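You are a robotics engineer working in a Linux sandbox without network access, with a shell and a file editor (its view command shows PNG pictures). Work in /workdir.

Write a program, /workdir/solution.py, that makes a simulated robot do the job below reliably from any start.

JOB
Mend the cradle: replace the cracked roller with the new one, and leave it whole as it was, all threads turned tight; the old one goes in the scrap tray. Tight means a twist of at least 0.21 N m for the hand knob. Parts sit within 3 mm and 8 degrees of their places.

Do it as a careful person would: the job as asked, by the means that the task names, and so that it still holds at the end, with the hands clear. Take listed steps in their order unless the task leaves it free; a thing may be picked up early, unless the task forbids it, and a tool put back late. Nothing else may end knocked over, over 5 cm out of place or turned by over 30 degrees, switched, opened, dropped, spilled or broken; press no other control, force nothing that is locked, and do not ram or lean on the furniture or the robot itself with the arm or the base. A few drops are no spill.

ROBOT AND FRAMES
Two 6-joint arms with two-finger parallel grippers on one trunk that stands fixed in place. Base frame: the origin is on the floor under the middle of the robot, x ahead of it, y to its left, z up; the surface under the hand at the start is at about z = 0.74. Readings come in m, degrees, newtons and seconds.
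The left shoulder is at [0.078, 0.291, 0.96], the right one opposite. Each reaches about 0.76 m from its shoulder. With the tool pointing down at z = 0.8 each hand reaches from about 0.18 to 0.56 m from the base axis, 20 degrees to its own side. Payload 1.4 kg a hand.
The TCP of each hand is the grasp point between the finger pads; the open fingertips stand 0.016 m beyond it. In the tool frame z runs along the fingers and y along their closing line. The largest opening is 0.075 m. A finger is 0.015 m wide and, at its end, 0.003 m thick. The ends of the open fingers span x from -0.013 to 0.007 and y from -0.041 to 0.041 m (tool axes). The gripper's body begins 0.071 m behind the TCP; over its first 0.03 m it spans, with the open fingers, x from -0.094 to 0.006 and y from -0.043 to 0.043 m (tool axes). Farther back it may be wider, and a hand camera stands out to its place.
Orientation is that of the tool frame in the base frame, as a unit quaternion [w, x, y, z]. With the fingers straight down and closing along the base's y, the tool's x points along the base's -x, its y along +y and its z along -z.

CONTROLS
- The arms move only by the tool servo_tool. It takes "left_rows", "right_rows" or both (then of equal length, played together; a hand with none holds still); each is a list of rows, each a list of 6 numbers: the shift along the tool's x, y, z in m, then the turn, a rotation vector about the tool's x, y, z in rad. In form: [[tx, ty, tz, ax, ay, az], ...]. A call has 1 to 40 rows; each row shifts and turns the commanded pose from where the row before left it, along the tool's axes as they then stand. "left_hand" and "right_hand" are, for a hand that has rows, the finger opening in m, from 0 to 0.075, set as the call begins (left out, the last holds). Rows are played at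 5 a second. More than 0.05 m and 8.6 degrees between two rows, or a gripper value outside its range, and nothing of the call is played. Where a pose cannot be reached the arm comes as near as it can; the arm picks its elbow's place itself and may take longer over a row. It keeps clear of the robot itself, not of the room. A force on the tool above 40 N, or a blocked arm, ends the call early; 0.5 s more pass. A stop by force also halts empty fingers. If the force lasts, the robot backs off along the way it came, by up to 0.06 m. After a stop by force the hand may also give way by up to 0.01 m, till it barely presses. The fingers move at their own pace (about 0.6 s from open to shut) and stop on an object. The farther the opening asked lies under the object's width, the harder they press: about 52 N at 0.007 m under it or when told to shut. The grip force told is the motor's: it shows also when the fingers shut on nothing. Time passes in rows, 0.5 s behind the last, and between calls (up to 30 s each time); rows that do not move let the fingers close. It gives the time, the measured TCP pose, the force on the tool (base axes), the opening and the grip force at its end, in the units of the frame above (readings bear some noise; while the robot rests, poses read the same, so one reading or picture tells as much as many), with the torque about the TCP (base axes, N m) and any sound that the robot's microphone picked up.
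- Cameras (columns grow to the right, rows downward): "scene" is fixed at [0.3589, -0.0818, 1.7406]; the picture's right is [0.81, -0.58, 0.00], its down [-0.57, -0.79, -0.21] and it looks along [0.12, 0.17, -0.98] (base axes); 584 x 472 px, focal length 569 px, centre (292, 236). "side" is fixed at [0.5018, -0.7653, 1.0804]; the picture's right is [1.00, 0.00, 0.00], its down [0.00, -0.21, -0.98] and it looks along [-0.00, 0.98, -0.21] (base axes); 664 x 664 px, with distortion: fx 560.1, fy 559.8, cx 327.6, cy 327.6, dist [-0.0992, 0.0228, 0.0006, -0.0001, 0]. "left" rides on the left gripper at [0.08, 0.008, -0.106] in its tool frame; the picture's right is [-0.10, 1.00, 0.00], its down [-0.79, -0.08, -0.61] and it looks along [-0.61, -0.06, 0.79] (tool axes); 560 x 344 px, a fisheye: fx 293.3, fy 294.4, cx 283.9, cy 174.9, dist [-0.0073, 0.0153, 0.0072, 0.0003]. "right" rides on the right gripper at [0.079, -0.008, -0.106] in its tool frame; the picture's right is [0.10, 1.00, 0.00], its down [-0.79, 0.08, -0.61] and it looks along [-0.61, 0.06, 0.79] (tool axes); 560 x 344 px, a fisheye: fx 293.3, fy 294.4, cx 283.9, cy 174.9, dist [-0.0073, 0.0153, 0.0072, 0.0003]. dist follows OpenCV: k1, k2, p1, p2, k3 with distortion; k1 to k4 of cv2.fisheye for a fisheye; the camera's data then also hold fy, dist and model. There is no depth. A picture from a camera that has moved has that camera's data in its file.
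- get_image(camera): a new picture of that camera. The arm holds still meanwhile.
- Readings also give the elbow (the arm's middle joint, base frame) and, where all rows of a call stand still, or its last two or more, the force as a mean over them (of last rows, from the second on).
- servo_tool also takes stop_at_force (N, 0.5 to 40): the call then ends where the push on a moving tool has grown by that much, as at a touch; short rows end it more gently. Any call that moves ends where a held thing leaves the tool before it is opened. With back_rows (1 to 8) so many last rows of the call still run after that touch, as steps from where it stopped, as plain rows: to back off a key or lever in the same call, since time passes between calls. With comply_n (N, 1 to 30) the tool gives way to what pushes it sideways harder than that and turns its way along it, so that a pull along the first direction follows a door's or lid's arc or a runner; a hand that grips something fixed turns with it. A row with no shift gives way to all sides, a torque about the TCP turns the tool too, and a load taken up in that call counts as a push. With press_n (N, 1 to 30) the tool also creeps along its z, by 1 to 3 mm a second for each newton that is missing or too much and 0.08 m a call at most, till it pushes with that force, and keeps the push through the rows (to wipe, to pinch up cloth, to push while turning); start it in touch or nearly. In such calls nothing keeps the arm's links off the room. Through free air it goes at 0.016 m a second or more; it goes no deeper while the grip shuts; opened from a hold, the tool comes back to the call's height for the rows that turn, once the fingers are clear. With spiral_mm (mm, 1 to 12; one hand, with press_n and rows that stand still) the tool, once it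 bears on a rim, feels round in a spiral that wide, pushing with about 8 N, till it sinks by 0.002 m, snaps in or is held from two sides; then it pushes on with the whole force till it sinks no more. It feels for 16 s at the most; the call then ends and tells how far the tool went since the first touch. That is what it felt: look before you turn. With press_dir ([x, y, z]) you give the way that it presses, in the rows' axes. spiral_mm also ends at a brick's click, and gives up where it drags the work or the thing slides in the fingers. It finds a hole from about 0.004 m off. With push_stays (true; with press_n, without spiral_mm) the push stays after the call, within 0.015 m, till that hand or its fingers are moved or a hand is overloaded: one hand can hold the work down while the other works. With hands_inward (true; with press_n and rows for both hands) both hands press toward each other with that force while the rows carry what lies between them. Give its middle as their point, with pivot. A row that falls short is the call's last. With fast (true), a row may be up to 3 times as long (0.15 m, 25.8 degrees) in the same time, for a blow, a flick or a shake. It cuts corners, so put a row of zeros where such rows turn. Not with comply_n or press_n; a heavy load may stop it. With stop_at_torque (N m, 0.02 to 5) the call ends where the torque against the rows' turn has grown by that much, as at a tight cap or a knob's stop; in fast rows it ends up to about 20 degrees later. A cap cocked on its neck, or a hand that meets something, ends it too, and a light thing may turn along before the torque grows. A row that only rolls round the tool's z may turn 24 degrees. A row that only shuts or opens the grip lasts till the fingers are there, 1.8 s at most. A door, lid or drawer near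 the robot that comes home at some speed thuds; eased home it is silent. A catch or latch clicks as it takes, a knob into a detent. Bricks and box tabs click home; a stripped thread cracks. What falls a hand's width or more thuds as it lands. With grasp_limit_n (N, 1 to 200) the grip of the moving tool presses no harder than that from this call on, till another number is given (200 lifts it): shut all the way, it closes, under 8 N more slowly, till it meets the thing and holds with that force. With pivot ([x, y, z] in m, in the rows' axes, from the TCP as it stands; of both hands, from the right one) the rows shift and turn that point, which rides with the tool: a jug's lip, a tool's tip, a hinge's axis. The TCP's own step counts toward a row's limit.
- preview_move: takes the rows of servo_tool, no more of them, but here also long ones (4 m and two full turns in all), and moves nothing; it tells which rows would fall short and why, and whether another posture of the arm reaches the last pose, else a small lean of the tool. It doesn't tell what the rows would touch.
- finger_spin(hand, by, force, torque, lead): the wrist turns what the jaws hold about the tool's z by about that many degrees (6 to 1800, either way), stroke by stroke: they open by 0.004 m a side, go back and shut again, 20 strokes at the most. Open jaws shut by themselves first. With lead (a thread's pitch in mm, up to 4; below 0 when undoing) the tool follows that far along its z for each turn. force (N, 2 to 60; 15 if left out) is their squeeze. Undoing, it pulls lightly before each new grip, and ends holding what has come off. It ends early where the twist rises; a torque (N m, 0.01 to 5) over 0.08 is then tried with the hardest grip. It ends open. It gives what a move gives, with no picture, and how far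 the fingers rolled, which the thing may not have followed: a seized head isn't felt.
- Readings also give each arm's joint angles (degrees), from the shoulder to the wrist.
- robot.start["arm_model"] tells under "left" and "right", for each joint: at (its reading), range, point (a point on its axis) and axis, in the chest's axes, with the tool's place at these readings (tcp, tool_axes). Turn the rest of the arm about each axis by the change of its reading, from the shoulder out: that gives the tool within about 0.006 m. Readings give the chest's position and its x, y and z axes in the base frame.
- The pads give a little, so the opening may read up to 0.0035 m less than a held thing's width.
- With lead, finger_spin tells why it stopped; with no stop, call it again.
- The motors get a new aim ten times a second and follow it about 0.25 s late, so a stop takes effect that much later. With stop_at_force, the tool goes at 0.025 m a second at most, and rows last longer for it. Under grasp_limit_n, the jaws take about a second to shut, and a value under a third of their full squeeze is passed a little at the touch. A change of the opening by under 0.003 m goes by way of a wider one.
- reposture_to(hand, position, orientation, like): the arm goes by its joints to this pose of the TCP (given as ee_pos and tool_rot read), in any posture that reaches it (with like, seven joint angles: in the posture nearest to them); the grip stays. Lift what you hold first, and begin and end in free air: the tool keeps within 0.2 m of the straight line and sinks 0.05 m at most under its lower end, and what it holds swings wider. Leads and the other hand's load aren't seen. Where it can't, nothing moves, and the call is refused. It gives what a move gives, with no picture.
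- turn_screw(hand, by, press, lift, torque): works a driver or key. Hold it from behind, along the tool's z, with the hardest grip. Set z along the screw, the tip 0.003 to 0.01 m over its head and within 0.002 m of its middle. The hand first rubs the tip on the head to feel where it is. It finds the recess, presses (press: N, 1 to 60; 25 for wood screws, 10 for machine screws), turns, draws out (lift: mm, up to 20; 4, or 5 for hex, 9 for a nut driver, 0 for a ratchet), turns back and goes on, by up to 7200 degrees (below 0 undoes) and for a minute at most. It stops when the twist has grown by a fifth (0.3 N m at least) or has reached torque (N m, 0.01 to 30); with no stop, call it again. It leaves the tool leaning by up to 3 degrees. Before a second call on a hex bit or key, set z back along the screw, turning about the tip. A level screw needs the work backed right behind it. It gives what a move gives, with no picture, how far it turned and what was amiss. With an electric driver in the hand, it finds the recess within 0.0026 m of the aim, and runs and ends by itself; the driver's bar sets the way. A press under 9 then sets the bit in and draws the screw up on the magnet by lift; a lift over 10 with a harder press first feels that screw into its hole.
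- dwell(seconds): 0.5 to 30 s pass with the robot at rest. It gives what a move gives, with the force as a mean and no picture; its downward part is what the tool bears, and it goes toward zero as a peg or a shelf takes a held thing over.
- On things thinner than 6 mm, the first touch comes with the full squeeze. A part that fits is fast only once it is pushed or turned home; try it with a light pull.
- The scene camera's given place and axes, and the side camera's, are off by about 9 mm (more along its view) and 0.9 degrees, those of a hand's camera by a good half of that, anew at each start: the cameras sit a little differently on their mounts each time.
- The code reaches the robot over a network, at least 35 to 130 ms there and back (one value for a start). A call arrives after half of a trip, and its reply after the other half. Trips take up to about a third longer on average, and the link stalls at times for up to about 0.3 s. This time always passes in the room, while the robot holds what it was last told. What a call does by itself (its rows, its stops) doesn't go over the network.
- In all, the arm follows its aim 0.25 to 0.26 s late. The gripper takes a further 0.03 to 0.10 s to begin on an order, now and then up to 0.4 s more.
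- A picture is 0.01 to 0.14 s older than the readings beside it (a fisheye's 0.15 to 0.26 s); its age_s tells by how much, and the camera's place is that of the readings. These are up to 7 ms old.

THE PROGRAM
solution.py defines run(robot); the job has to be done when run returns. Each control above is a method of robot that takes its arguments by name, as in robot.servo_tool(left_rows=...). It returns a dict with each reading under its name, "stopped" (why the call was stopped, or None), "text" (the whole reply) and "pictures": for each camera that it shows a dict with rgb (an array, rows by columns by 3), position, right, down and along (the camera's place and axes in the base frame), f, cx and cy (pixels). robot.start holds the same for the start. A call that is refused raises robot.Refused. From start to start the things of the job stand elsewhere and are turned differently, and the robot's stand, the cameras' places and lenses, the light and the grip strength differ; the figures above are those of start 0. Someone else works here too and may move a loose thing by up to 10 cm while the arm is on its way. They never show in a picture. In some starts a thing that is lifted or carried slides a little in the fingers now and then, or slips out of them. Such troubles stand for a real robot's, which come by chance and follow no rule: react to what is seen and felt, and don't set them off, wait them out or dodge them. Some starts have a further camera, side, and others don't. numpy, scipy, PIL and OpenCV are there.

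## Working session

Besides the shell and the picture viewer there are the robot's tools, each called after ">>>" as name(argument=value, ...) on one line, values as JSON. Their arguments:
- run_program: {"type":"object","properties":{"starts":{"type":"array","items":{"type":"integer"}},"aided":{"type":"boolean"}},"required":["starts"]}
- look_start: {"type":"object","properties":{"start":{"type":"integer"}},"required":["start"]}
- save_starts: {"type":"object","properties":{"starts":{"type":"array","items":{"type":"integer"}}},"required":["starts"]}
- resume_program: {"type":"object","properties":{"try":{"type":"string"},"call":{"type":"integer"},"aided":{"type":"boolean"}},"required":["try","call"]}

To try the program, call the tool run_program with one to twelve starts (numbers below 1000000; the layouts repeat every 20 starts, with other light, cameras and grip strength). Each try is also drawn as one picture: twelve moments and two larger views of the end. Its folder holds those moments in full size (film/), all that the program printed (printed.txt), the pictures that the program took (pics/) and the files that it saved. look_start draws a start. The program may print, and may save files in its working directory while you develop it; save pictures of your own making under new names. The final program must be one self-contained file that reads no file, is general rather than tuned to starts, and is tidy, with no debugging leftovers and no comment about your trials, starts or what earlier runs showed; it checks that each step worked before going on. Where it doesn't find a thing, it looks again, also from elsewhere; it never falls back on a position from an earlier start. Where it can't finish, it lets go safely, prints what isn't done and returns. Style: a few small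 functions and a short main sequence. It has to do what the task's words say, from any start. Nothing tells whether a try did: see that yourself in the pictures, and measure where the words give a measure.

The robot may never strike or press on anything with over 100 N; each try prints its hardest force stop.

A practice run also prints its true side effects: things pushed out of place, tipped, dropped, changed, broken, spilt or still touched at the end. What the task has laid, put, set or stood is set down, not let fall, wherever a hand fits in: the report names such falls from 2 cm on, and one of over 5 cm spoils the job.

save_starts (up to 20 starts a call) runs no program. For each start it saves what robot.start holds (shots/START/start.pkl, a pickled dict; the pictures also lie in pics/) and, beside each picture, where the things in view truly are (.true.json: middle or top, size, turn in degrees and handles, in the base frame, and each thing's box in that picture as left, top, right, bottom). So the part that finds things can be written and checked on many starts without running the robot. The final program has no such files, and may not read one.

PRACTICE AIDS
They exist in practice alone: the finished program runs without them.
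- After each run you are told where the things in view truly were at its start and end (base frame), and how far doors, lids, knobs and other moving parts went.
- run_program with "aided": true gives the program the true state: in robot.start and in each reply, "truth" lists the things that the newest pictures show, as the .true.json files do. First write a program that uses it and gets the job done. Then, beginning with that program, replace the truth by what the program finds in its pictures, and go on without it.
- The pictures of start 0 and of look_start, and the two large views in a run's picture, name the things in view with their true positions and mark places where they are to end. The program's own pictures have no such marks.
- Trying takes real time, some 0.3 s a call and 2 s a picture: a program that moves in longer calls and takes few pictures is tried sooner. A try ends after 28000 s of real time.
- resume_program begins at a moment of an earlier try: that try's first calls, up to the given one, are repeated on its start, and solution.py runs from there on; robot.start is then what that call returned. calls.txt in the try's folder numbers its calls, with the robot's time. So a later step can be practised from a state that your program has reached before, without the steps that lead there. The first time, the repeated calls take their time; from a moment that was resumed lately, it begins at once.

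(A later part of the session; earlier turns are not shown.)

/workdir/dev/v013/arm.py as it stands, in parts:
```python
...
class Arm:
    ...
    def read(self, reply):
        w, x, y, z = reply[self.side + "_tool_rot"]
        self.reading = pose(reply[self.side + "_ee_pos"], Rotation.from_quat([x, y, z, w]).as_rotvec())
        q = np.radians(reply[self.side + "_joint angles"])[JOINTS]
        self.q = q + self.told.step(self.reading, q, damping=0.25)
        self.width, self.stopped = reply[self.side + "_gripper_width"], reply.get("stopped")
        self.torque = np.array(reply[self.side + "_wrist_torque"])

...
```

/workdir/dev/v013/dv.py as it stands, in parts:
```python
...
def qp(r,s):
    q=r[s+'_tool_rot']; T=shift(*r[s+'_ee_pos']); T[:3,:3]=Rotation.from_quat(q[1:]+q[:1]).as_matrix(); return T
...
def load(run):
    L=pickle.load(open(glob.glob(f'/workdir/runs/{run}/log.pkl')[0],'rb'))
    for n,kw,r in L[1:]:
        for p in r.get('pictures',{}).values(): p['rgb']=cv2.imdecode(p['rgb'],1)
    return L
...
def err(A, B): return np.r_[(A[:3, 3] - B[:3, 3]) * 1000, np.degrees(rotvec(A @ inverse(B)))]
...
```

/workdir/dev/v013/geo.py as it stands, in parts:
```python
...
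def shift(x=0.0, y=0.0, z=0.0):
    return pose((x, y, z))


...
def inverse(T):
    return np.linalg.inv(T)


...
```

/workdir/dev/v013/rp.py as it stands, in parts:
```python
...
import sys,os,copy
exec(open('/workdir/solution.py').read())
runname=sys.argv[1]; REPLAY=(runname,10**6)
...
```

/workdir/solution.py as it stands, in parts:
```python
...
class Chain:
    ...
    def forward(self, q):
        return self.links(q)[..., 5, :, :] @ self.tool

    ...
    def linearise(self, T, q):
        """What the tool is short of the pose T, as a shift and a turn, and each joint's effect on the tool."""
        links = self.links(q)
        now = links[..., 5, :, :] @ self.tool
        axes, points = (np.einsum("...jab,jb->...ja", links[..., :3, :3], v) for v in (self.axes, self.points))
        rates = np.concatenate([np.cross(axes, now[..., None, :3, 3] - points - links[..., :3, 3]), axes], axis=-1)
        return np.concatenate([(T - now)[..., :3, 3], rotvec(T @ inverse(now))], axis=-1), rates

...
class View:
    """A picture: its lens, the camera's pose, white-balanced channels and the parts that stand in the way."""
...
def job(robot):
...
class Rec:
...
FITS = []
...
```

```bash
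cd /workdir/dev; grep -h calib ../runs/012_start*/notes.txt | cut -c1-150; echo; for s in 1 3 5 7 9 11 17; do echo $s; grep -h -E "calib| cal " ../runs/013_start$s/notes.txt | cut -c1-150; done; cat ov.py; sed -n '/^def calibrate/,/^def [a-z]/p' v012/*.py | head -60
```

```text
[11 32s] calib left 4 7.9 [-0.62 -4.05  5.97 -7.12 -0.91 -2.75] [26.82  5.46 -0.71]
[22 58s] calib right 5 1.8 [ 0.92  0.32 -0.76 -0.95  0.86 -1.63] [16.05 -5.26  1.75]
[15 32s] calib right 6 2.6 [ 0.6   0.6  -1.56  2.35  1.56  2.33] [-5.6   4.74  4.66]
[15 33s] calib left 6 2.5 [ 0.87  0.82 -1.56  3.26  0.01 -2.6 ] [-18.11  -0.04   2.09]
[28 65s] calib right 6 3.9 [-0.26 -1.62  1.57  1.61 -1.11  1.35] [-17.92   1.76   5.23]
[16 53s] calib left 6 5.1 [ 0.63 -1.91  0.88 -0.04 -1.29  2.68] [5.09 7.4  5.31]
[30 94s] calib right 6 1.6 [ 1.15  0.43 -0.97 -0.73  1.26 -1.22] [17.13 10.89  2.34]

1
[15 36s]    cal 0.88 [22.41 -8.74  1.77 -3.59 -1.21 -0.21]
[15 36s]    cal 0.89 [ 1.64 -0.16 -0.37 -0.29 -0.29 -0.26]
[15 36s]    cal 0.84 [-2.67  2.17 -0.3  -0.55 -0.24  0.12]
[15 36s]    cal 0.90 [ 2.44 -2.29 -0.39 -0.54 -0.79  0.13]
[15 36s]    cal 0.84 [ 1.15  0.61  1.94  0.23 -0.12  0.51]
[15 36s]    cal 0.88 [ 0.34  2.53 -1.16  0.26 -0.02  0.24]
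[15 36s] calib left 6 2.5 [-0.07  0.28 -0.06 -3.55 -2.78 -0.07] [ -8.64 -17.56  -4.25]
[28 67s]    cal 0.93 [18.76  8.43 -1.13 -0.62  0.53 -0.6 ]
[28 67s]    cal 0.82 [ 0.81  0.1   1.37  0.1   0.1  -0.07]
[28 67s]    cal 0.83 [-2.1   1.38 -0.45  0.33  0.44  0.38]
[28 67s]    cal 0.90 [ 0.14  0.16 -0.64  0.21  0.21  0.29]
[28 67s]    cal 0.93 [ 0.15  0.94 -0.88 -0.29 -0.1   0.15]
[28 67s]    cal 0.81 [ 0.59 -0.95 -0.54 -0.4  -0.56 -0.21]
[28 67s] calib right 6 2.1 [-0.51  0.06 -0.87  1.62 -0.08 -0.06] [-19.49 -16.87   2.44]
3
[15 36s]    cal 0.86 [  8.15 -13.14   6.6   -2.87  -2.41  -1.6 ]
[15 36s]    cal 0.85 [-2.88  0.91 -2.8  -0.2  -0.01 -0.05]
[15 36s]    cal 0.90 [-1.61 -1.32  1.58 -0.32 -0.38 -0.05]
[15 36s]    cal 0.87 [ 7.73 -4.39  6.79 -0.63 -1.48  0.2 ]
[15 36s]    cal 0.80 [ 3.64 -6.03  2.88 -0.24 -0.05  0.2 ]
[15 36s]    cal 0.88 [ 7.03 -0.65  4.8   0.13 -0.83  0.46]
[15 36s] calib left 6 6.4 [ 0.1  -1.49  1.64 -4.31 -1.42 -1.15] [ 9.42 -6.42 -0.76]
[28 67s]    cal 0.91 [-8.63 -0.49 -6.95 -0.36  3.06 -1.08]
[28 67s]    cal 0.82 [ 0.73  0.64  0.46  0.18 -0.14  0.08]
[28 67s]    cal 0.86 [-2.47 -0.84 -0.43 -0.09  0.64  0.02]
[28 67s]    cal 0.96 [ 2.62  0.83 -0.14  0.56 -0.26 -0.01]
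[28 67s]    cal 0.90 [-0.97  0.5  -0.65 -0.09 -0.25  0.09]
[28 67s]    cal 0.90 [-0.09  0.78  0.59  0.19 -0.31 -0.01]
[28 67s] calib right 6 2.8 [ 0.06 -0.19  0.53  2.16 -1.21  1.65] [-12.91  -3.9    1.91]
5
[15 36s]    cal 0.92 [ 16.42 -19.18   1.71  -0.92  -2.    -1.17]
[15 36s]    cal 0.84 [ 1.   -2.33  0.35 -0.23 -0.28 -0.08]
[15 36s]    cal 0.81 [-2.4   0.31 -0.24  0.12  0.39 -0.25]
[15 36s]    cal 0.88 [-1.23 -2.61 -0.37 -0.05 -0.06 -0.03]
[15 36s]    cal 0.88 [ 1.14  0.41 -0.31 -0.02  0.02  0.07]
[15 36s]    cal 0.93 [ 1.5   0.64 -0.64  0.02 -0.08  0.05]
[15 36s] calib left 6 2.3 [ 0.55 -0.48  0.03 -1.7  -0.24 -0.74] [-4.6   9.81  2.24]
[28 70s]    cal 0.87 [ 10.47 -16.07   0.28  -0.41   0.84  -0.44]
[28 70s]    cal 0.88 [-0.02  2.33  4.42  0.55 -0.24  0.22]
[28 70s]    cal 0.92 [ 0.08  0.85 -0.94  0.14 -0.01  0.07]
[28 70s]    cal 0.93 [-1.63 -1.18 -0.93  0.13 -0.09  0.32]
[28 70s]    cal 0.77 [-1.59  0.31 -1.6  -0.07  0.12  0.1 ]
[28 70s]    cal 0.75 [-3.4   0.26 -1.14 -0.27  0.34  0.25]
[28 70s] calib right 6 5.1 [-0.29 -0.61  0.53  0.84 -0.35  0.12] [-14.01   9.12   0.31]
7
[15 35s]    cal 0.84 [ 6.61 -4.94 -2.19 -1.36  1.71 -0.6 ]
[15 35s]    cal 0.75 [ 2.01 -0.7   0.55  0.24 -0.25  0.11]
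[15 35s]    cal 0.80 [ 0.18  0.76 -1.08  0.26  0.03 -0.01]
[15 35s]    cal 0.78 [ 0.99 -2.57  1.71  0.08 -0.3   0.11]
[15 35s]    cal 0.86 [ 1.75  0.26 -0.2  -0.56 -0.08 -0.1 ]
[15 35s]    cal 0.74 [ 0.9   0.38  0.53 -0.36 -0.09  0.09]
[15 35s] calib right 6 1.9 [-0.58  0.42 -1.13  1.94  1.48 -0.24] [-17.53  -7.25   3.92]
9
[15 36s]    cal 0.89 [ 6.36 25.49  0.64  1.86  1.21 -4.8 ]
[15 36s]    cal 0.89 [ 0.03 -0.77  0.24 -0.05 -0.38 -0.43]
[15 36s]    cal 0.84 [-1.02  2.19 -0.56  0.17 -0.22 -0.07]
[15 36s]    cal 0.85 [ 2.32 -1.95  0.25 -0.34 -0.84  0.32]
[15 36s]    cal 0.87 [ 1.17 -1.57  1.1   0.24  0.13  0.39]
[15 36s]    cal 0.89 [-0.04 -0.55 -1.56 -0.17 -0.02 -0.06]
[15 36s] calib left 6 3.0 [ 0.47  0.06 -0.1   1.75  0.01 -4.53] [-14.11 -18.01  -0.82]
[28 67s]    cal 0.93 [ 6.48 27.67  4.32  1.44 -0.6  -2.4 ]
[28 67s]    cal 0.87 [ 1.41  1.97  5.78  0.36 -0.3  -0.  ]
[28 67s]    cal 0.91 [-2.76  0.6  -2.36  0.26  0.63  0.14]
[28 67s]    cal 0.93 [ 2.29 -0.14  2.46  0.39 -0.52  0.28]
[28 67s]    cal 0.93 [-2.88 -1.41 -3.9  -0.58 -0.02 -0.04]
[28 67s]    cal 0.88 [ 0.8  -1.25  0.5  -0.37 -0.31 -0.21]
[28 67s] calib right 6 4.0 [ 0.74 -2.04  1.53 -1.12  0.27  3.15] [ -7.2  -17.83   5.92]
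11
[15 36s]    cal 0.89 [ 2.76  1.91 -1.76  0.97  1.64  0.63]
[15 36s]    cal 0.91 [-2.45 -1.89 -1.02 -0.03  0.32 -0.45]
[15 36s]    cal 0.86 [-1.14 -0.26  0.41 -0.03 -0.23 -0.07]
[15 36s]    cal 0.86 [ 1.11 -0.71  1.08  0.05 -0.76  0.1 ]
[15 36s]    cal 0.83 [-0.4   0.71 -0.18  0.26  0.26  0.25]
[15 36s]    cal 0.95 [-0.88 -0.69 -0.44  0.17  0.27  0.03]
[15 36s] calib left 6 3.0 [ 1.08  0.56 -0.42  1.67  0.4   1.49] [-16.34  -1.61  -2.65]
[28 66s]    cal 0.91 [14.58 12.11  8.17  2.06 -3.21  2.41]
[28 66s]    cal 0.80 [ 0.11  0.42  2.63 -0.14 -0.02 -0.11]
[28 66s]    cal 0.87 [-2.28 -0.03 -0.76 -0.06  0.62  0.09]
[28 66s]    cal 0.97 [-5.1  -4.74 -4.64 -0.24  0.89  0.25]
[28 66s]    cal 0.90 [-1.23  0.49 -2.03 -0.11 -0.07  0.14]
[28 66s]    cal 0.91 [ 3.67  3.26  3.62  0.49 -1.11 -0.05]
[28 66s] calib right 6 6.1 [-0.63 -1.52  1.08 -3.25 -0.36 -3.11] [ 7.93 -2.73  3.77]
17
[15 36s]    cal 0.86 [  7.73 -10.72   6.25   0.17  -2.03  -5.63]
[15 36s]    cal 0.84 [ 6.35 -4.39  7.7  -1.1  -1.61  0.01]
[15 36s]    cal 0.78 [-2.25  3.17 -3.3   0.38 -0.14 -0.08]
[15 36s]    cal 0.85 [ 0.54 -1.24  4.   -0.34 -0.39  0.07]
[15 36s]    cal 0.80 [-1.31  1.42 -2.09  0.44  0.05  0.28]
[15 36s]    cal 0.89 [ 0.89  2.35 -2.6   0.36 -0.08  0.34]
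[15 36s] calib left 6 6.8 [ 0.19 -1.35  0.1  -0.7  -0.41 -5.6 ] [-0.94  5.89  6.06]
[28 67s]    cal 0.96 [ 2.44  6.78  1.68  1.82 -0.82 -4.22]
[28 67s]    cal 0.87 [-3.19 -3.1  -6.13 -0.56  0.81 -0.04]
[28 67s]    cal 0.87 [-2.77 -0.53  3.2  -0.04  0.34 -0.02]
[28 67s]    cal 0.92 [ 4.14  2.65  0.81  0.52 -0.02 -0.02]
[28 67s]    cal 0.88 [-4.36 -0.42 -3.04 -0.27 -0.32 -0.17]
[28 67s]    cal 0.72 [ 3.21  3.13  0.82  0.29 -1.21  0.16]
[28 67s] calib right 6 7.8 [-1.69  0.58 -1.64 -0.32 -0.98  2.64] [11.03 -6.65  1.2 ]
# overlay the logged fits: python ov.py run call call ...
exec(open('/workdir/dev/dv.py').read())
run=sys.argv[1]; L=pickle.load(open(f'/workdir/runs/{run}/log.pkl','rb')); F=pickle.load(open(f'/workdir/runs/{run}/fits.pkl','rb')); ims=[]
sc=1.5 if len(sys.argv)<=8 else 1
for n in map(int,sys.argv[2:]):
    p=list(L[n][2]['pictures'].values())[0]; im=cv2.resize(cv2.imdecode(p['rgb'],1)[...,::-1],None,fx=sc,fy=sc,interpolation=cv2.INTER_CUBIC)
    for k,(m,uv) in enumerate([f for f in F if f[0]==n]):
        for u in uv: cv2.circle(im,tuple(((u+.5)*sc*16-8).astype(int)),14,[(0,0,255),(255,255,0)][k%2],-1,cv2.LINE_AA,4)
    ims.append(cv2.putText(im,str(n),(5,15),0,.6,(0,0,255),2))
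grid(ims,2 if sc>1 else 3)
def calibrate(R, a, W):
    shots = []
    for x, d, extra, yaw, lean in ((0, .13, 5, 0, 0), (.06, .11, 0, 45, 0), (0, .10, 0, 0, -15), (-.05, .09, 10, -70, 0), (0, .10, 25, 0, 15), (-.05, .08, 10, 70, 0)):
        at = W @ shift(x, 0, 0.06); at = shift(*at[:3, 3])
        for tilt in range(0, 60, 3):
            T = at @ pointing(a.true.azimuth(at), tilt + extra, lean) @ yawed(yaw) @ shift(z=-d)
            T[2, 3] = max(T[2, 3], 0.89)
            q, ok = a.true.solve(T)
            if ok and q[2] > 0.5: break
        a.follow([q] if shots else [a.true.solve(shift(z=0.06) @ T, q)[0], q]); a.play([a.aim] * 2)
        shots.append((a.posture, picture(R, a.side)))
    a.mount = find_mount(a, [p for q, p in shots])
    fits = [fit(View(p), a.mount @ inverse(a.told.forward(q)) @ W, whole_cradle(), (.02, .02, .02, 5, 5, 5), hand_parts(a), span=45) for q, p in shots]
    worst = fit_joints(a, [q for q, p in shots], [W @ inverse(f.pose) @ a.mount for f in fits])
    say("calib", a.side, np.array([f.share() for f in fits]), round(worst, 1), np.degrees(a.true.rest - a.told.rest), a.true.base[:3, 3] * 1000)
def look(R, a, W, parts, doubt=(.004, .004, .002, .5, .5, 1.5), span=15):
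def calibrate(R, a, W):
    shots = []
    for x, d, extra, yaw, lean in ((0, .13, 5, 0, 0), (.06, .11, 0, 45, 0), (0, .10, 0, 0, -15), (-.05, .09, 10, -70, 0), (0, .10, 25, 0, 15), (-.05, .08, 10, 70, 0)):
        at = W @ shift(x, 0, 0.06); at = shift(*at[:3, 3])
        for tilt in range(0, 60, 3):
            T = at @ pointing(a.true.azimuth(at), tilt + extra, lean) @ yawed(yaw) @ shift(z=-d)
            T[2, 3] = max(T[2, 3], 0.89)
            q, ok = a.true.solve(T)
            if ok and q[2] > 0.5: break
        a.follow([q] if shots else [a.true.solve(shift(z=0.06) @ T, q)[0], q]); a.play([a.aim] * 2)
        shots.append((a.posture, picture(R, a.side)))
    a.mount = find_mount(a, [p for q, p in shots])
    fits = [fit(View(p), a.mount @ inverse(a.told.forward(q)) @ W, whole_cradle(), (.02, .02, .02, 5, 5, 5), hand_parts(a), span=45) for q, p in shots]
    worst = fit_joints(a, [q for q, p in shots], [W @ inverse(f.pose) @ a.mount for f in fits])
    say("calib", a.side, np.array([f.share() for f in fits]), round(worst, 1), np.degrees(a.true.rest - a.told.rest), a.true.base[:3, 3] * 1000)
def look(R, a, W, parts, doubt=(.004, .004, .002, .5, .5, 1.5), span=15):
def calibrate(bench, arm):
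    """Learn how the arm really stands, from six pictures of the cradle."""
    arm.true, shots = Chain(bench.robot.start, arm.side), []
    for way in ((0, 0.13, 5, 0, 0), (0, 0.1, 0, 0, -15), (0.06, 0.11, 0, 45, 0), (-0.05, 0.08, 10, 70, 0),
                (0, 0.1, 25, 0, 15), (-0.05, 0.09, 10, -70, 0)):
        T = viewpoint(bench, arm, *way)
        if T is not None:
            travel(bench, arm, T)
            shots.append((arm.posture, picture(bench.robot, arm.side)))
    if len(shots) < 4:
        return False
    arm.mount = find_mount(arm, [shot for _, shot in shots])
    cradle, model, sightings, worst = bench.cradle.at, bench.model(bench.cradle), [], np.inf
    for q, shot in shots:
        view, camera, start = View(shot), arm.true.forward(q) @ inverse(arm.mount), cradle
        if not sightings:
            near = grown(under(placed(cradle, model)), 0.08)
            start = spot(view, camera, model, heading(cradle[:, 0]) + np.arange(-12, 13, 4), near)[1]
        found = fit(view, inverse(camera) @ start, model, (0.02, 0.02, 0.02, 5, 5, 5), hand_parts(arm), span=45)
        say("   cal %.2f" % found.share(), err(camera @ found.pose, cradle))  #D
        globals()["shot"](view, found, hand_parts(arm))  #D
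        if found.share() > 0.55:
            sightings.append((q, cradle @ inverse(found.pose) @ arm.mount))
            worst = fit_joints(arm, sightings)
    say("calib", arm.side, len(sightings), round(worst, 1), np.degrees(arm.true.rest - arm.told.rest), arm.true.base[:3, 3] * 1000)  #D
    if len(sightings) < 4 or worst > 12:
        raise Trouble(f"the {arm.side} hand's pictures of the cradle do not agree")
    return True
```

```bash
cd /workdir/dev; cat dv.py; cat > u1.py <<'E'
import pickle,sys,numpy as np
np.set_printoptions(precision=2,suppress=True,linewidth=200)
run=sys.argv[1]; L=pickle.load(open(f'/workdir/runs/{run}/log.pkl','rb'))
for i in range(int(sys.argv[2]),int(sys.argv[3])):
    n,kw,r=L[i]
    side='left' if 'left_rows' in kw or kw.get('camera')=='left' else 'right'
    if n=='get_image':
        p=list(r['pictures'].values())[0]
        print(i,n,kw,[k for k in r if k not in('truth',)][:6],r.get('time_s'),np.array(p['position'])*1000,p.get('age_s'), np.array(r.get(side+'_joint angles',[0])))
    else:
        rows=np.array(kw.get(side+'_rows'))
        print(i,n,side,len(rows),r['time_s'],np.array(r[side+'_ee_pos'])*1000,np.array(r[side+'_joint angles']),'last rows',np.linalg.norm(rows[-3:,:3],axis=1)*1000,np.degrees(np.linalg.norm(rows[-3:,3:],axis=1)))
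E
python u1.py 013_start2 4 16; python ov.py 013_start2 5 7 9 11 13 15
```

```text
for _f in('head','geo','chain','arm','shapes','fitting','things','top'): exec(open(f'/workdir/dev/{_f}.py').read())
import pickle,glob,time,sys,json
np.set_printoptions(precision=2,suppress=True,linewidth=220)
def qp(r,s):
    q=r[s+'_tool_rot']; T=shift(*r[s+'_ee_pos']); T[:3,:3]=Rotation.from_quat(q[1:]+q[:1]).as_matrix(); return T
def draw(view,rgb,parts,hiding=(),sc=2,im=None,col=(0,0,255)):
    if im is None: im=cv2.resize(rgb[...,::-1],None,fx=sc,fy=sc,interpolation=cv2.INTER_CUBIC)
    for p in parts:
        if not p.paint: continue
        P,_=visible_outline(view,p,list(parts)+list(hiding))
        for u in view.pixels(P): cv2.circle(im,tuple(((u+.5)*sc*16-8).astype(int)),11,col,-1,cv2.LINE_AA,4)
    return im
def grid(ims,cols,name='/workdir/v/a.png'):
    ims=list(ims); H=max(i.shape[0] for i in ims); W=max(i.shape[1] for i in ims)
    ims=[np.pad(i,((0,H-i.shape[0]),(0,W-i.shape[1]),(0,0))) for i in ims]
    while len(ims)%cols: ims.append(ims[0]*0)
    cv2.imwrite(name,np.vstack([np.hstack(ims[i:i+cols]) for i in range(0,len(ims),cols)]))
def load(run):
    L=pickle.load(open(glob.glob(f'/workdir/runs/{run}/log.pkl')[0],'rb'))
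    for n,kw,r in L[1:]:
        for p in r.get('pictures',{}).values(): p['rgb']=cv2.imdecode(p['rgb'],1)
    return L
def shots(L):
    last=L[0][2]
    for i,(t,kw,r) in enumerate(L):
        if 'left_ee_pos' in r: last=r
        if i:
            for c,p in r.get('pictures',{}).items(): yield i,c,p,last,r.get('truth')
def err(A, B): return np.r_[(A[:3, 3] - B[:3, 3]) * 1000, np.degrees(rotvec(A @ inverse(B)))]
def history(L,side):
    """true commanded posture (assuming it starts at the first reading) and readings"""
    ch=Chain(L[0][2],side); C=qp(L[0][2],side); q=ch.rest.copy(); c=q.copy(); out=[]
    for i,(n,kw,r) in enumerate(L):
        if kw.get(side+'_rows'):
            for row in kw[side+'_rows']:
                C=C@pose(row[:3],row[3:]); c=ch.solve(C,c,beyond=1)[0]
            q=ch.solve(qp(r,side),np.radians(r[side+'_joint angles'])[JOINTS],beyond=1)[0]
            if r['stopped']: C=qp(r,side); c=q
            out.append((i,np.degrees(c),np.degrees(q),np.array(r[side+'_joint angles'])[JOINTS],len(kw[side+'_rows']),r))
    return out
def plot(x,y,cols=None,line=True,W=300,H=170,step=1):
    im=np.full((H,W,3),255,np.uint8); x=np.array(x,float);y=np.array(y,float)
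    f=lambda v,a,n:(v-a.min())/max(np.ptp(a),1e-9)*(n-30)+15
    for g in np.arange(np.ceil(y.min()/step),y.max()/step)*step:
        yy=int(H-f(g,y,H)); cv2.line(im,(0,yy),(W,yy),(210,210,210)); cv2.putText(im,'%g'%g,(0,yy),0,.35,(0,0,0))
    P=np.c_[f(x,x,W),H-f(y,y,H)].astype(np.int32)
    if line: cv2.polylines(im,[P],False,(120,120,120),1,cv2.LINE_AA)
    for i,p in enumerate(P): cv2.circle(im,tuple(map(int,p)),2,(0,0,0) if cols is None else cols[i],-1)
    cv2.rectangle(im,(0,0),(W-1,H-1),(0,0,0)); return im
4 servo_tool left 26 18.8 [421.1 -23.6 935.8] [42.1 52.2  0.  38.3 76.6 90.4 -0.6] last rows [37.55  0.    0.  ] [3.83 0.   0.  ]
5 get_image {'camera': 'left'} ['stopped', 'text', 'taken', 'pictures'] None [ 351.1   49.4 1021. ] 0.244 [0]
6 servo_tool left 8 21.2 [445.7  -0.3 893.4] [33.  63.1  0.  28.6 81.4 73.7 -7.2] last rows [0.   5.73 0.  ] [0.   2.82 0.  ]
7 get_image {'camera': 'left'} ['stopped', 'text', 'taken', 'pictures'] None [396.7  86.9 979.7] 0.246 [0]
8 servo_tool left 13 24.5 [474.4 -17.5 916.1] [ 41.1  54.9   0.   39.   69.7  91.2 -42. ] last rows [ 0.   12.52  0.  ] [0. 0. 0.]
9 get_image {'camera': 'left'} ['stopped', 'text', 'taken', 'pictures'] None [ 449.7   78.8 1004.6] 0.237 [0]
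10 servo_tool left 11 27.4 [365.6 -11.2 873.2] [ 51.   37.5   0.   79.1  57.2  90.6 -65.3] last rows [21.18 21.2   0.  ] [2. 2. 0.]
11 get_image {'camera': 'left'} ['stopped', 'text', 'taken', 'pictures'] None [399.8  64.1 976.5] 0.221 [0]
12 servo_tool left 19 32.0 [390.8 -20.9 885.7] [ 50.3  33.5   0.   84.6  39.6 108.6   5.4] last rows [23.52 23.52  0.  ] [1.78 1.78 0.  ]
13 get_image {'camera': 'left'} ['stopped', 'text', 'taken', 'pictures'] None [293.   43.2 948. ] 0.235 [0]
14 servo_tool left 16 35.9 [375.1 -17.6 886. ] [39.8 37.2  0.  76.7 57.5 89.1 65. ] last rows [ 0.   30.29  0.  ] [0.   0.56 0.  ]
15 get_image {'camera': 'left'} ['stopped', 'text', 'taken', 'pictures'] None [288.9 -33.8 985.4] 0.251 [0]
```

```bash
cd /workdir/dev; cat > u2.py <<'E'
exec(open('/workdir/dev/dv.py').read())
for run in sys.argv[1:]:
    L=pickle.load(open(f'/workdir/runs/{run}/log.pkl','rb'))
    def cam(p):
        T=shift(*p['position']); T[:3,:3]=Rotation.from_matrix(np.c_[p['right'],p['down'],p['along']]).as_matrix(); return T
    M={s:inverse(cam(L[0][2]['pictures'][s]))@qp(L[0][2],s) for s in('left','right')}
    out=[]
    for i,(n,kw,r) in enumerate(L[:60]):
        if n=='get_image' and kw['camera']!='scene':
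            s=kw['camera']; j=max(k for k in range(i) if L[k][0]=='servo_tool')
            e=err(cam(r['pictures'][s])@M[s],qp(L[j][2],s)); rows=np.array(L[j][1].get(s+'_rows'))
            print(run,i,e,np.linalg.norm(rows[-4:,:3],axis=1)*1000)
E
python u2.py 013_start2 | head -14; python u2.py 013_start1 | head -18; python u2.py 012_start6 | head -8
```

```text
013_start2 5 [-0.11 -0.17 -0.31  0.01  0.08  0.06] [37.04 37.55  0.    0.  ]
013_start2 7 [ 0.4  -0.19 -0.15 -0.06 -0.    0.1 ] [9.46 0.   5.73 0.  ]
013_start2 9 [ 0.44 -0.65  1.78 -0.22 -0.16  0.02] [ 8.9   0.   12.52  0.  ]
013_start2 11 [ 0.34 -0.77  0.26  0.03  0.07  0.06] [ 0.   21.18 21.2   0.  ]
013_start2 13 [-0.24 -0.39  0.05 -0.12  0.02  0.06] [ 0.   23.52 23.52  0.  ]
013_start2 15 [-0.34 -0.22 -0.21 -0.11 -0.06  0.13] [ 0.62  0.   30.29  0.  ]
013_start2 21 [ 0.78 -0.71  1.74 -0.25 -0.1   0.11] [36.8  37.32  0.    0.  ]
013_start2 23 [ 0.32 -0.24  0.63 -0.21 -0.01  0.1 ] [17.    0.    5.76  0.  ]
013_start2 25 [ 0.21 -0.48  0.05 -0.12 -0.03  0.09] [ 6.05  0.   11.25  0.  ]
013_start2 27 [ 0.38 -1.32  0.9  -0.13  0.08  0.14] [ 0.   21.14 21.16  0.  ]
013_start2 29 [-0.25 -0.31  0.   -0.1  -0.03  0.01] [ 0.   22.52 22.52  0.  ]
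013_start2 31 [-0.12 -0.47 -0.19 -0.25 -0.03  0.06] [ 0.71  0.   30.29  0.  ]
013_start2 37 [-0.25 -0.04 -0.1  -0.04  0.11 -0.  ] [36.94 37.48  0.    0.  ]
013_start2 39 [ 2.05 -1.2   2.52 -0.48 -0.49  0.08] [16.96  0.    5.79  0.  ]
013_start1 5 [-0.47  0.26 -0.15  0.02 -0.04 -0.04] [33.91 34.57  0.    0.  ]
013_start1 7 [ 0.56 -0.24  0.31 -0.2  -0.36  0.04] [21.33  0.    8.16  0.  ]
013_start1 9 [-0.41 -0.21 -0.34 -0.11 -0.09 -0.06] [ 8.62  0.   28.36  0.  ]
013_start1 11 [-0.11 -0.4  -0.49 -0.05 -0.1  -0.05] [26.43  0.   25.5   0.  ]
013_start1 13 [-0.41 -0.51 -0.3  -0.06 -0.01 -0.05] [ 0.   21.79 21.78  0.  ]
013_start1 15 [ 0.61 -0.29 -0.09  0.05 -0.21 -0.06] [ 9.9   0.   28.64  0.  ]
013_start1 18 [ 0.1   1.2  -0.05 -0.03 -0.08  0.05] [38.34 38.87  0.    0.  ]
013_start1 20 [ 0.91  1.27  0.24 -0.04 -0.14  0.04] [17.72  0.   12.95  0.  ]
013_start1 22 [ 0.15  0.3  -0.22 -0.05 -0.01  0.08] [ 8.25  0.   12.16  0.  ]
013_start1 24 [ 0.94  0.81  1.31  0.13 -0.2   0.13] [37.02  0.    3.61  0.  ]
013_start1 26 [ 0.68  1.45  0.78  0.02 -0.16  0.02] [ 5.84  0.   26.09  0.  ]
013_start1 28 [-0.68  0.68 -1.82 -0.18  0.05  0.13] [6.02 0.   8.93 0.  ]
013_start1 31 [-0.61  0.07 -0.19  0.03 -0.11 -0.03] [38.52 39.4   0.    0.  ]
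013_start1 33 [-0.54  0.06 -0.12 -0.02 -0.05  0.05] [22.63  2.14  0.91  0.  ]
012_start6 6 [ 0.29 -0.47  0.56 -0.18 -0.19  0.05] [22.05  0.  ]
012_start6 8 [ 0.36 -0.2   0.57 -0.15 -0.22  0.04] [24.93 24.9  19.89  0.  ]
012_start6 10 [ 0.04 -0.95  0.01 -0.22 -0.18 -0.04] [ 7.04 25.18 11.63  0.  ]
012_start6 12 [-0.06 -0.39  0.33 -0.18 -0.11  0.07] [24.91 24.89  4.97  0.  ]
012_start6 14 [ 0.87 -1.41  4.09 -0.66 -0.47  0.06] [23.8  38.83 30.92  0.  ]
012_start6 16 [ 0.09  0.35 -0.12 -0.07 -0.12 -0.04] [24.83 24.81 12.65  0.  ]
012_start6 20 [ 1.08  0.48  0.54  0.13 -0.16  0.17] [24.97 24.92 21.89  0.  ]
012_start6 22 [ 1.07  0.5   0.56  0.06 -0.07  0.14] [24.91 24.86 20.84  0.  ]
```

View /workdir/v/a.png

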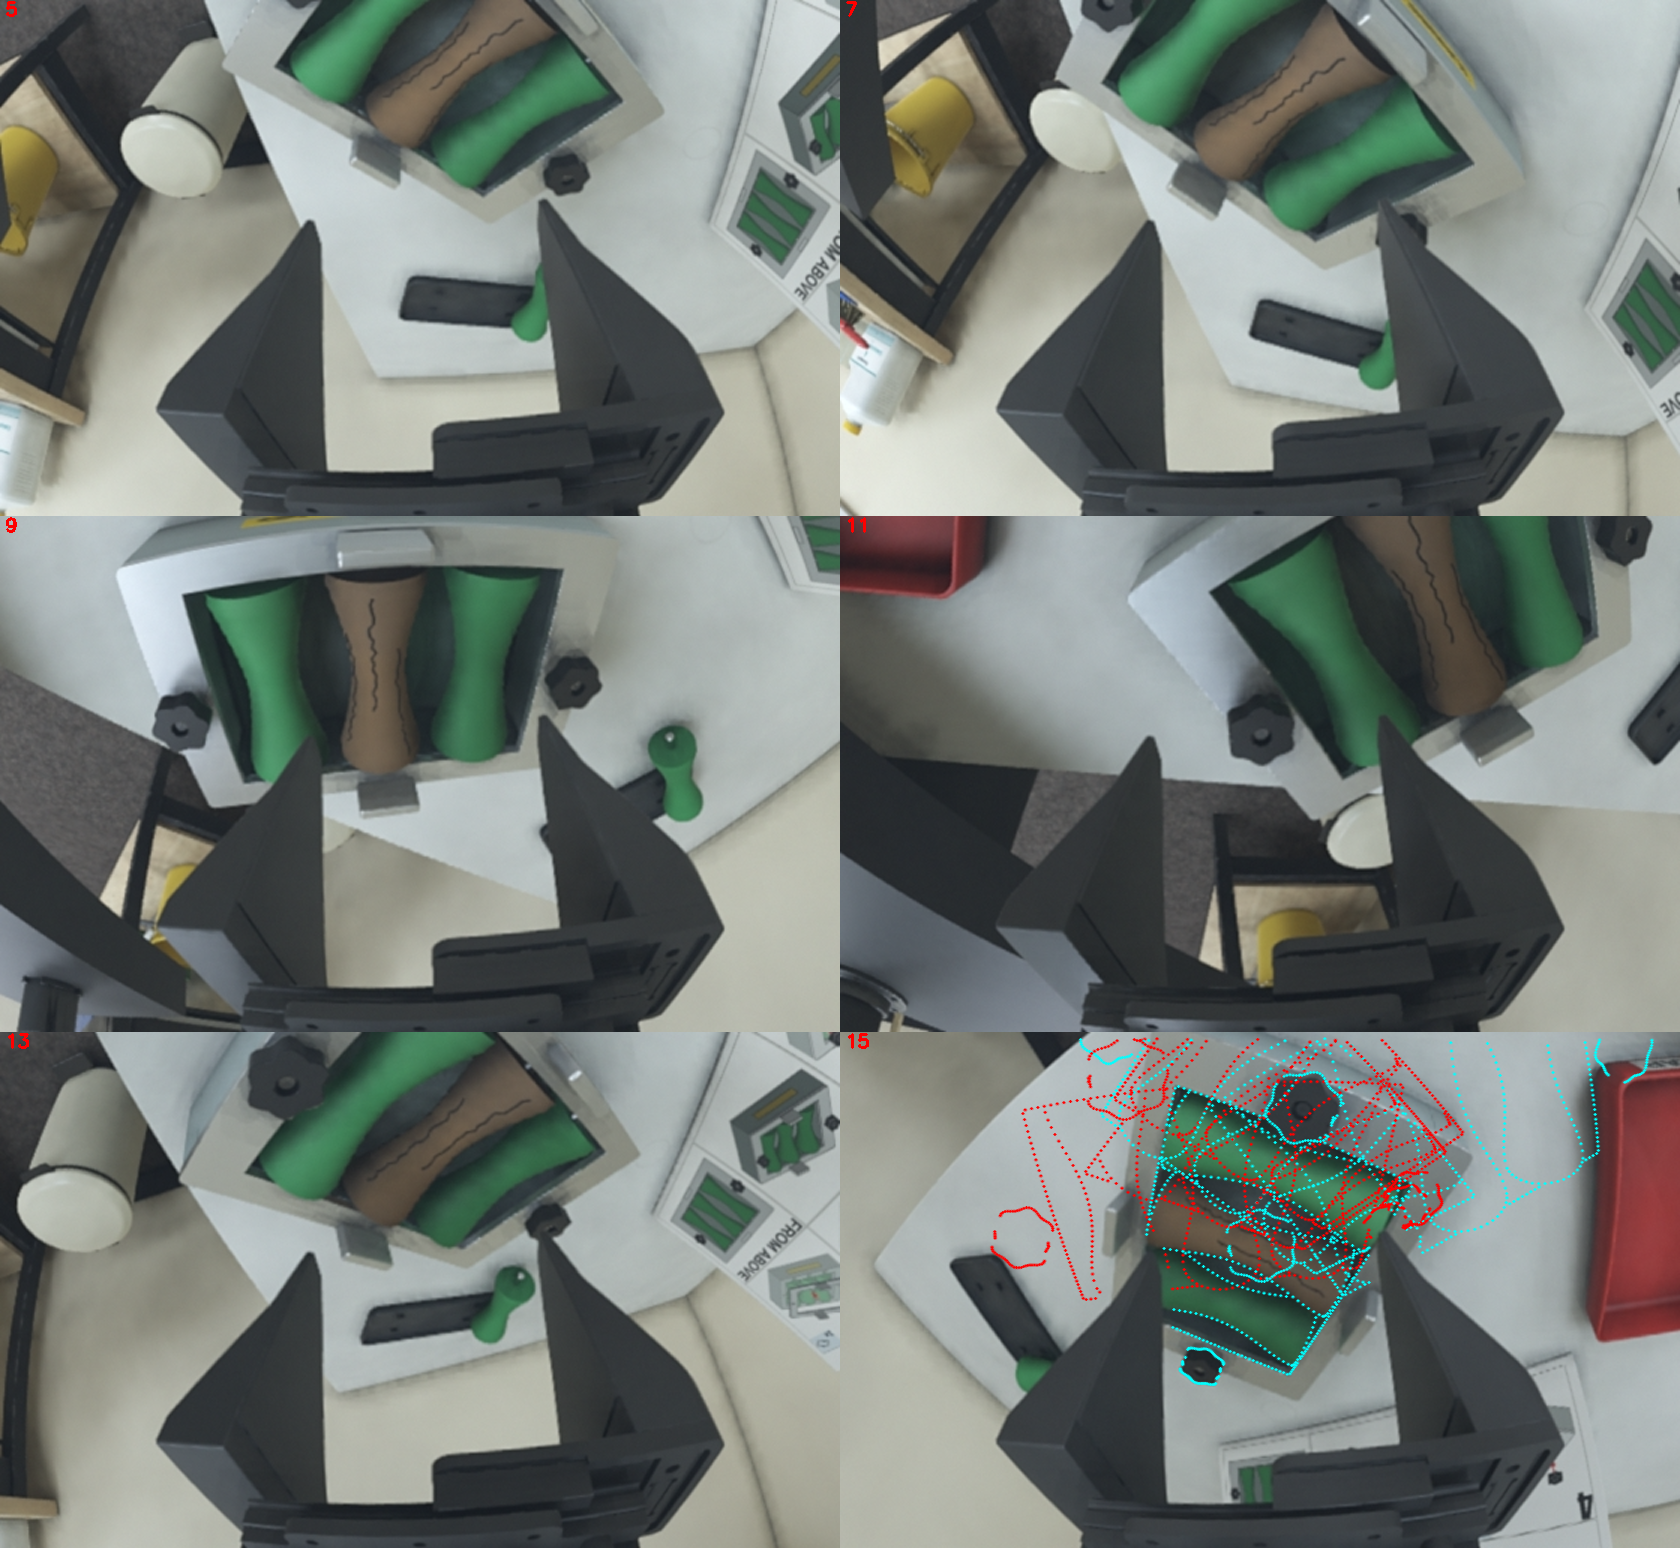

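```bash
cd /workdir/dev; cat rp.py; cat > hz.py <<'E'
# harness: source of a build, replayed on a run's log
import pickle,sys,types
class Stop(BaseException): pass
def boot(src='/workdir/solution.py'):
    g=types.ModuleType('sol'); sys.modules['sol']=g; exec(open(src).read(),g.__dict__); return g
def replay(g,run,upto=10**6):
    class Rb:
        start=None; Refused=KeyError
        def __getattr__(s,n):
            def f(**k): raise Stop
            return f
    g.REPLAY=(run,upto); R=g.REC=g.Rec(Rb()); g.say=R.say; g.FITS.clear()
    try: g.job(R)
    except Stop: pass
    except g.Trouble as t: print('trouble',t)
    return R
E
cat > u3.py <<'E'
from hz import *
import numpy as np
g=boot()
for run,upto in [('013_start2',15),('013_start0',28),('013_start12',15),('013_start17',28),('013_start3',15)]:
    S={}
    fj=g.__dict__.setdefault('fj0',g.fit_joints)
    def spy(arm,s):
        w=fj(arm,s); S[arm.side]=(list(s),arm.true.linearise(np.array([x[1] for x in s]),np.array([x[0] for x in s]))[0],arm.mount.copy(),g.inverse(g.View(R0(arm)).pose)@arm.told.forward(arm.told.rest)); return w
    R0=lambda arm: arm.robot.start['pictures'][arm.side]
    g.fit_joints=spy
    R=replay(g,run,upto)
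    for side,(s,m,M,M0) in S.items():
        print(run,side,'mount',g.err(M,M0))
        for (q,T),mi in zip(s,m): print('  ',np.degrees(q).round(),mi[:3]*1000,np.degrees(mi[3:]))
E
python u3.py
```

```text
# replay a logged run with the present solution.py and dump the state at each look: python rp.py run
import sys,os,copy
exec(open('/workdir/solution.py').read())
runname=sys.argv[1]; REPLAY=(runname,10**6)
class No:
    start=None
    class Refused(Exception): pass
LOOKS=[]
_look=Bench.look
def look(self,arm,thing=None,span=15):
    d=dict(n=REC.n+1,side=arm.side,mount=arm.mount.copy(),width=arm.width,tool=arm.pose.copy(),load=[(l.name,l.at.copy()) for l in self.held(arm)],
           before=[(t.name,None if t.at is None else t.pose.copy(),'cradle' if t.holder is self.cradle else 'arm' if t.holder else None) for t in self.things],thing=thing and thing.name)
    try: _look(self,arm,thing,span)
    finally:
        d.update(after=[(t.name,None if t.at is None else t.pose.copy()) for t in self.things],truth=copy.deepcopy(REC.truth),seats={t.name:s for t,s in self.seats.items()}); LOOKS.append(d)
Bench.look=look
os.makedirs('/tmp/rp'+runname,exist_ok=True); os.chdir('/tmp/rp'+runname); run(No()); print(runname,REC.n,len(REC.old),len(LOOKS))
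pickle.dump(LOOKS,open(f'/workdir/runs/{runname}/looks.pkl','wb'))
013_start2 left mount [-0.31 -1.93  0.14 -0.03  0.04 -0.23]
   [42. 52. 38. 77. 90. -1.] [ 0.11 -0.73 -0.45] [-0.11 -0.44 -0.  ]
   [33. 63. 29. 82. 74. -7.] [ 1.45 -0.67 10.62] [-0.96 -2.29  0.12]
   [ 41.  55.  39.  70.  91. -42.] [-19.05  18.12 -30.85] [ 3.48  3.67 -0.1 ]
   [ 51.  37.  79.  57.  91. -65.] [-4.1   6.66 -8.67] [ 2.16  1.08 -0.07]
   [ 50.  33.  85.  40. 108.   5.] [ 1.13 -0.79  1.3 ] [ 0.16 -0.21 -0.1 ]
   [40. 37. 77. 58. 89. 65.] [ 0.81 -0.99  1.04] [-0.24 -1.02  0.08]
013_start0 left mount [ 0.21  0.84  6.28  0.6   0.43 -0.37]
   [32. 56. 33. 80. 90.  1.] [-1.14  0.18  1.34] [-0.22 -0.35  0.07]
   [22. 55. 43. 75. 74. -7.] [ 2.65 -2.84  5.25] [-0.35 -0.98  0.14]
   [ 35.  47.  56.  78.  90. -41.] [ 0.56 -1.62  0.49] [ 0.09 -0.3   0.23]
   [ 35.  63.  34.  77.  91. -66.] [ 0.39  1.4  -3.97] [ 0.3   0.93 -0.08]
   [ 40.  31.  89.  38. 108.   6.] [ 0.11  1.97 -0.05] [-0.15 -0.3  -0.22]
   [25. 63. 33. 77. 89. 65.] [-5.18 -0.01 -6.96] [ 0.43  2.2  -0.04]
013_start0 right mount [ 5.4   2.05 -8.5  -0.13  0.54  0.61]
   [40. 54. 37. 71. 90.  0.] [-0.56  0.27  0.62] [-0.02 -0.02  0.17]
   [ 48.  59.  39.  67. 107.   6.] [-0.79 -0.4  -3.43] [-0.78  0.51 -0.03]
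   [42. 56. 39. 73. 89. 42.] [ 0.82  0.15 -0.34] [-0.24 -0.36  0.12]
   [30. 60. 35. 68. 88. 66.] [1.35 4.39 8.42] [ 0.17 -1.49 -0.11]
   [31. 44. 66. 47. 72. -5.] [ 0.24 -0.37  1.8 ] [ 0.27 -0.25  0.07]
   [ 40.  59.  40.  66.  92. -66.] [-0.81 -1.53 -3.77] [-0.44  0.35 -0.24]
013_start12 left mount [ 1.83  5.87 -6.57 -0.13  0.17 -0.03]
   [22. 58. 41. 72. 74. -7.] [ 3.65 -6.17 11.88] [-0.7  -2.29  0.09]
   [ 38.  50.  51.  77.  90. -41.] [-0.38 -0.12  0.09] [-0.04 -0.06  0.21]
   [ 33.  63.  34.  73.  91. -66.] [ 0.05 -0.14 -3.69] [ 0.67  1.21 -0.03]
   [ 40.  35.  82.  40. 109.   5.] [0.43 1.47 7.65] [-1.27 -1.9  -0.05]
   [24. 62. 34. 73. 89. 65.] [-12.47   0.7  -16.67] [ 0.89  3.19 -0.13]
013_start17 left mount [ 1.76 -2.67 -5.87  0.01 -0.17 -0.26]
   [42. 54. 38. 67. 88. -0.] [-0.02 -0.5   1.01] [-0.39 -0.55  0.03]
   [33. 59. 40. 63. 73. -5.] [-2.87  1.63 -4.78] [0.54 0.74 0.05]
   [ 45.  56.  39.  77.  91. -41.] [ 1.05 -1.    0.75] [-0.2  -0.25  0.14]
   [ 45.  61.  39.  57.  92. -66.] [ 0.22  0.72 -3.64] [0.43 0.11 0.06]
   [ 49.  49.  57.  51. 108.   4.] [0.87 0.27 0.23] [-0.04 -0.03 -0.15]
   [36. 58. 44. 54. 88. 66.] [-0.57 -0.77  1.59] [-0.24  0.04 -0.28]
013_start17 right mount [-2.95  1.54 -4.1  -0.09 -0.02  0.25]
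   [29. 53. 38. 79. 89.  0.] [-0.57 -0.03 -0.3 ] [0.05 0.32 0.07]
   [ 36.  63.  31.  83. 105.   7.] [0.29 1.46 5.44] [ 0.55 -0.36  0.05]
   [31. 52. 46. 79. 90. 42.] [ 1.    0.14 -1.08] [ 0.06 -0.3   0.02]
   [17. 49. 57. 65. 89. 65.] [-2.64  0.52 -0.27] [-0.4  -0.09  0.03]
   [18. 30. 90. 38. 71. -6.] [ 1.01 -0.47  0.85] [0.21 0.05 0.15]
   [ 28.  48.  59.  64.  91. -65.] [-0.14 -2.11 -0.72] [-0.25  1.09 -0.12]
013_start3 left mount [ 2.78  0.37  8.   -0.13  0.15 -0.33]
   [31. 53. 39. 78. 89.  2.] [-0.48 -1.12  0.86] [-0.28 -0.55  0.13]
   [21. 56. 43. 71. 73. -7.] [ 1.73 -2.13  3.77] [-0.02 -0.65  0.18]
   [ 37.  54.  42.  83.  90. -41.] [2.72 0.07 1.02] [ 0.04 -0.37  0.17]
   [ 32.  62.  33.  73.  91. -66.] [-1.82  1.24 -4.47] [ 0.37  0.92 -0.02]
   [ 39.  34.  83.  40. 108.   5.] [ 0.61  1.41 -0.23] [-0.06 -0.24 -0.09]
   [23. 60. 37. 71. 89. 66.] [-3.94  0.05 -4.07] [-0.12  0.59 -0.38]
```

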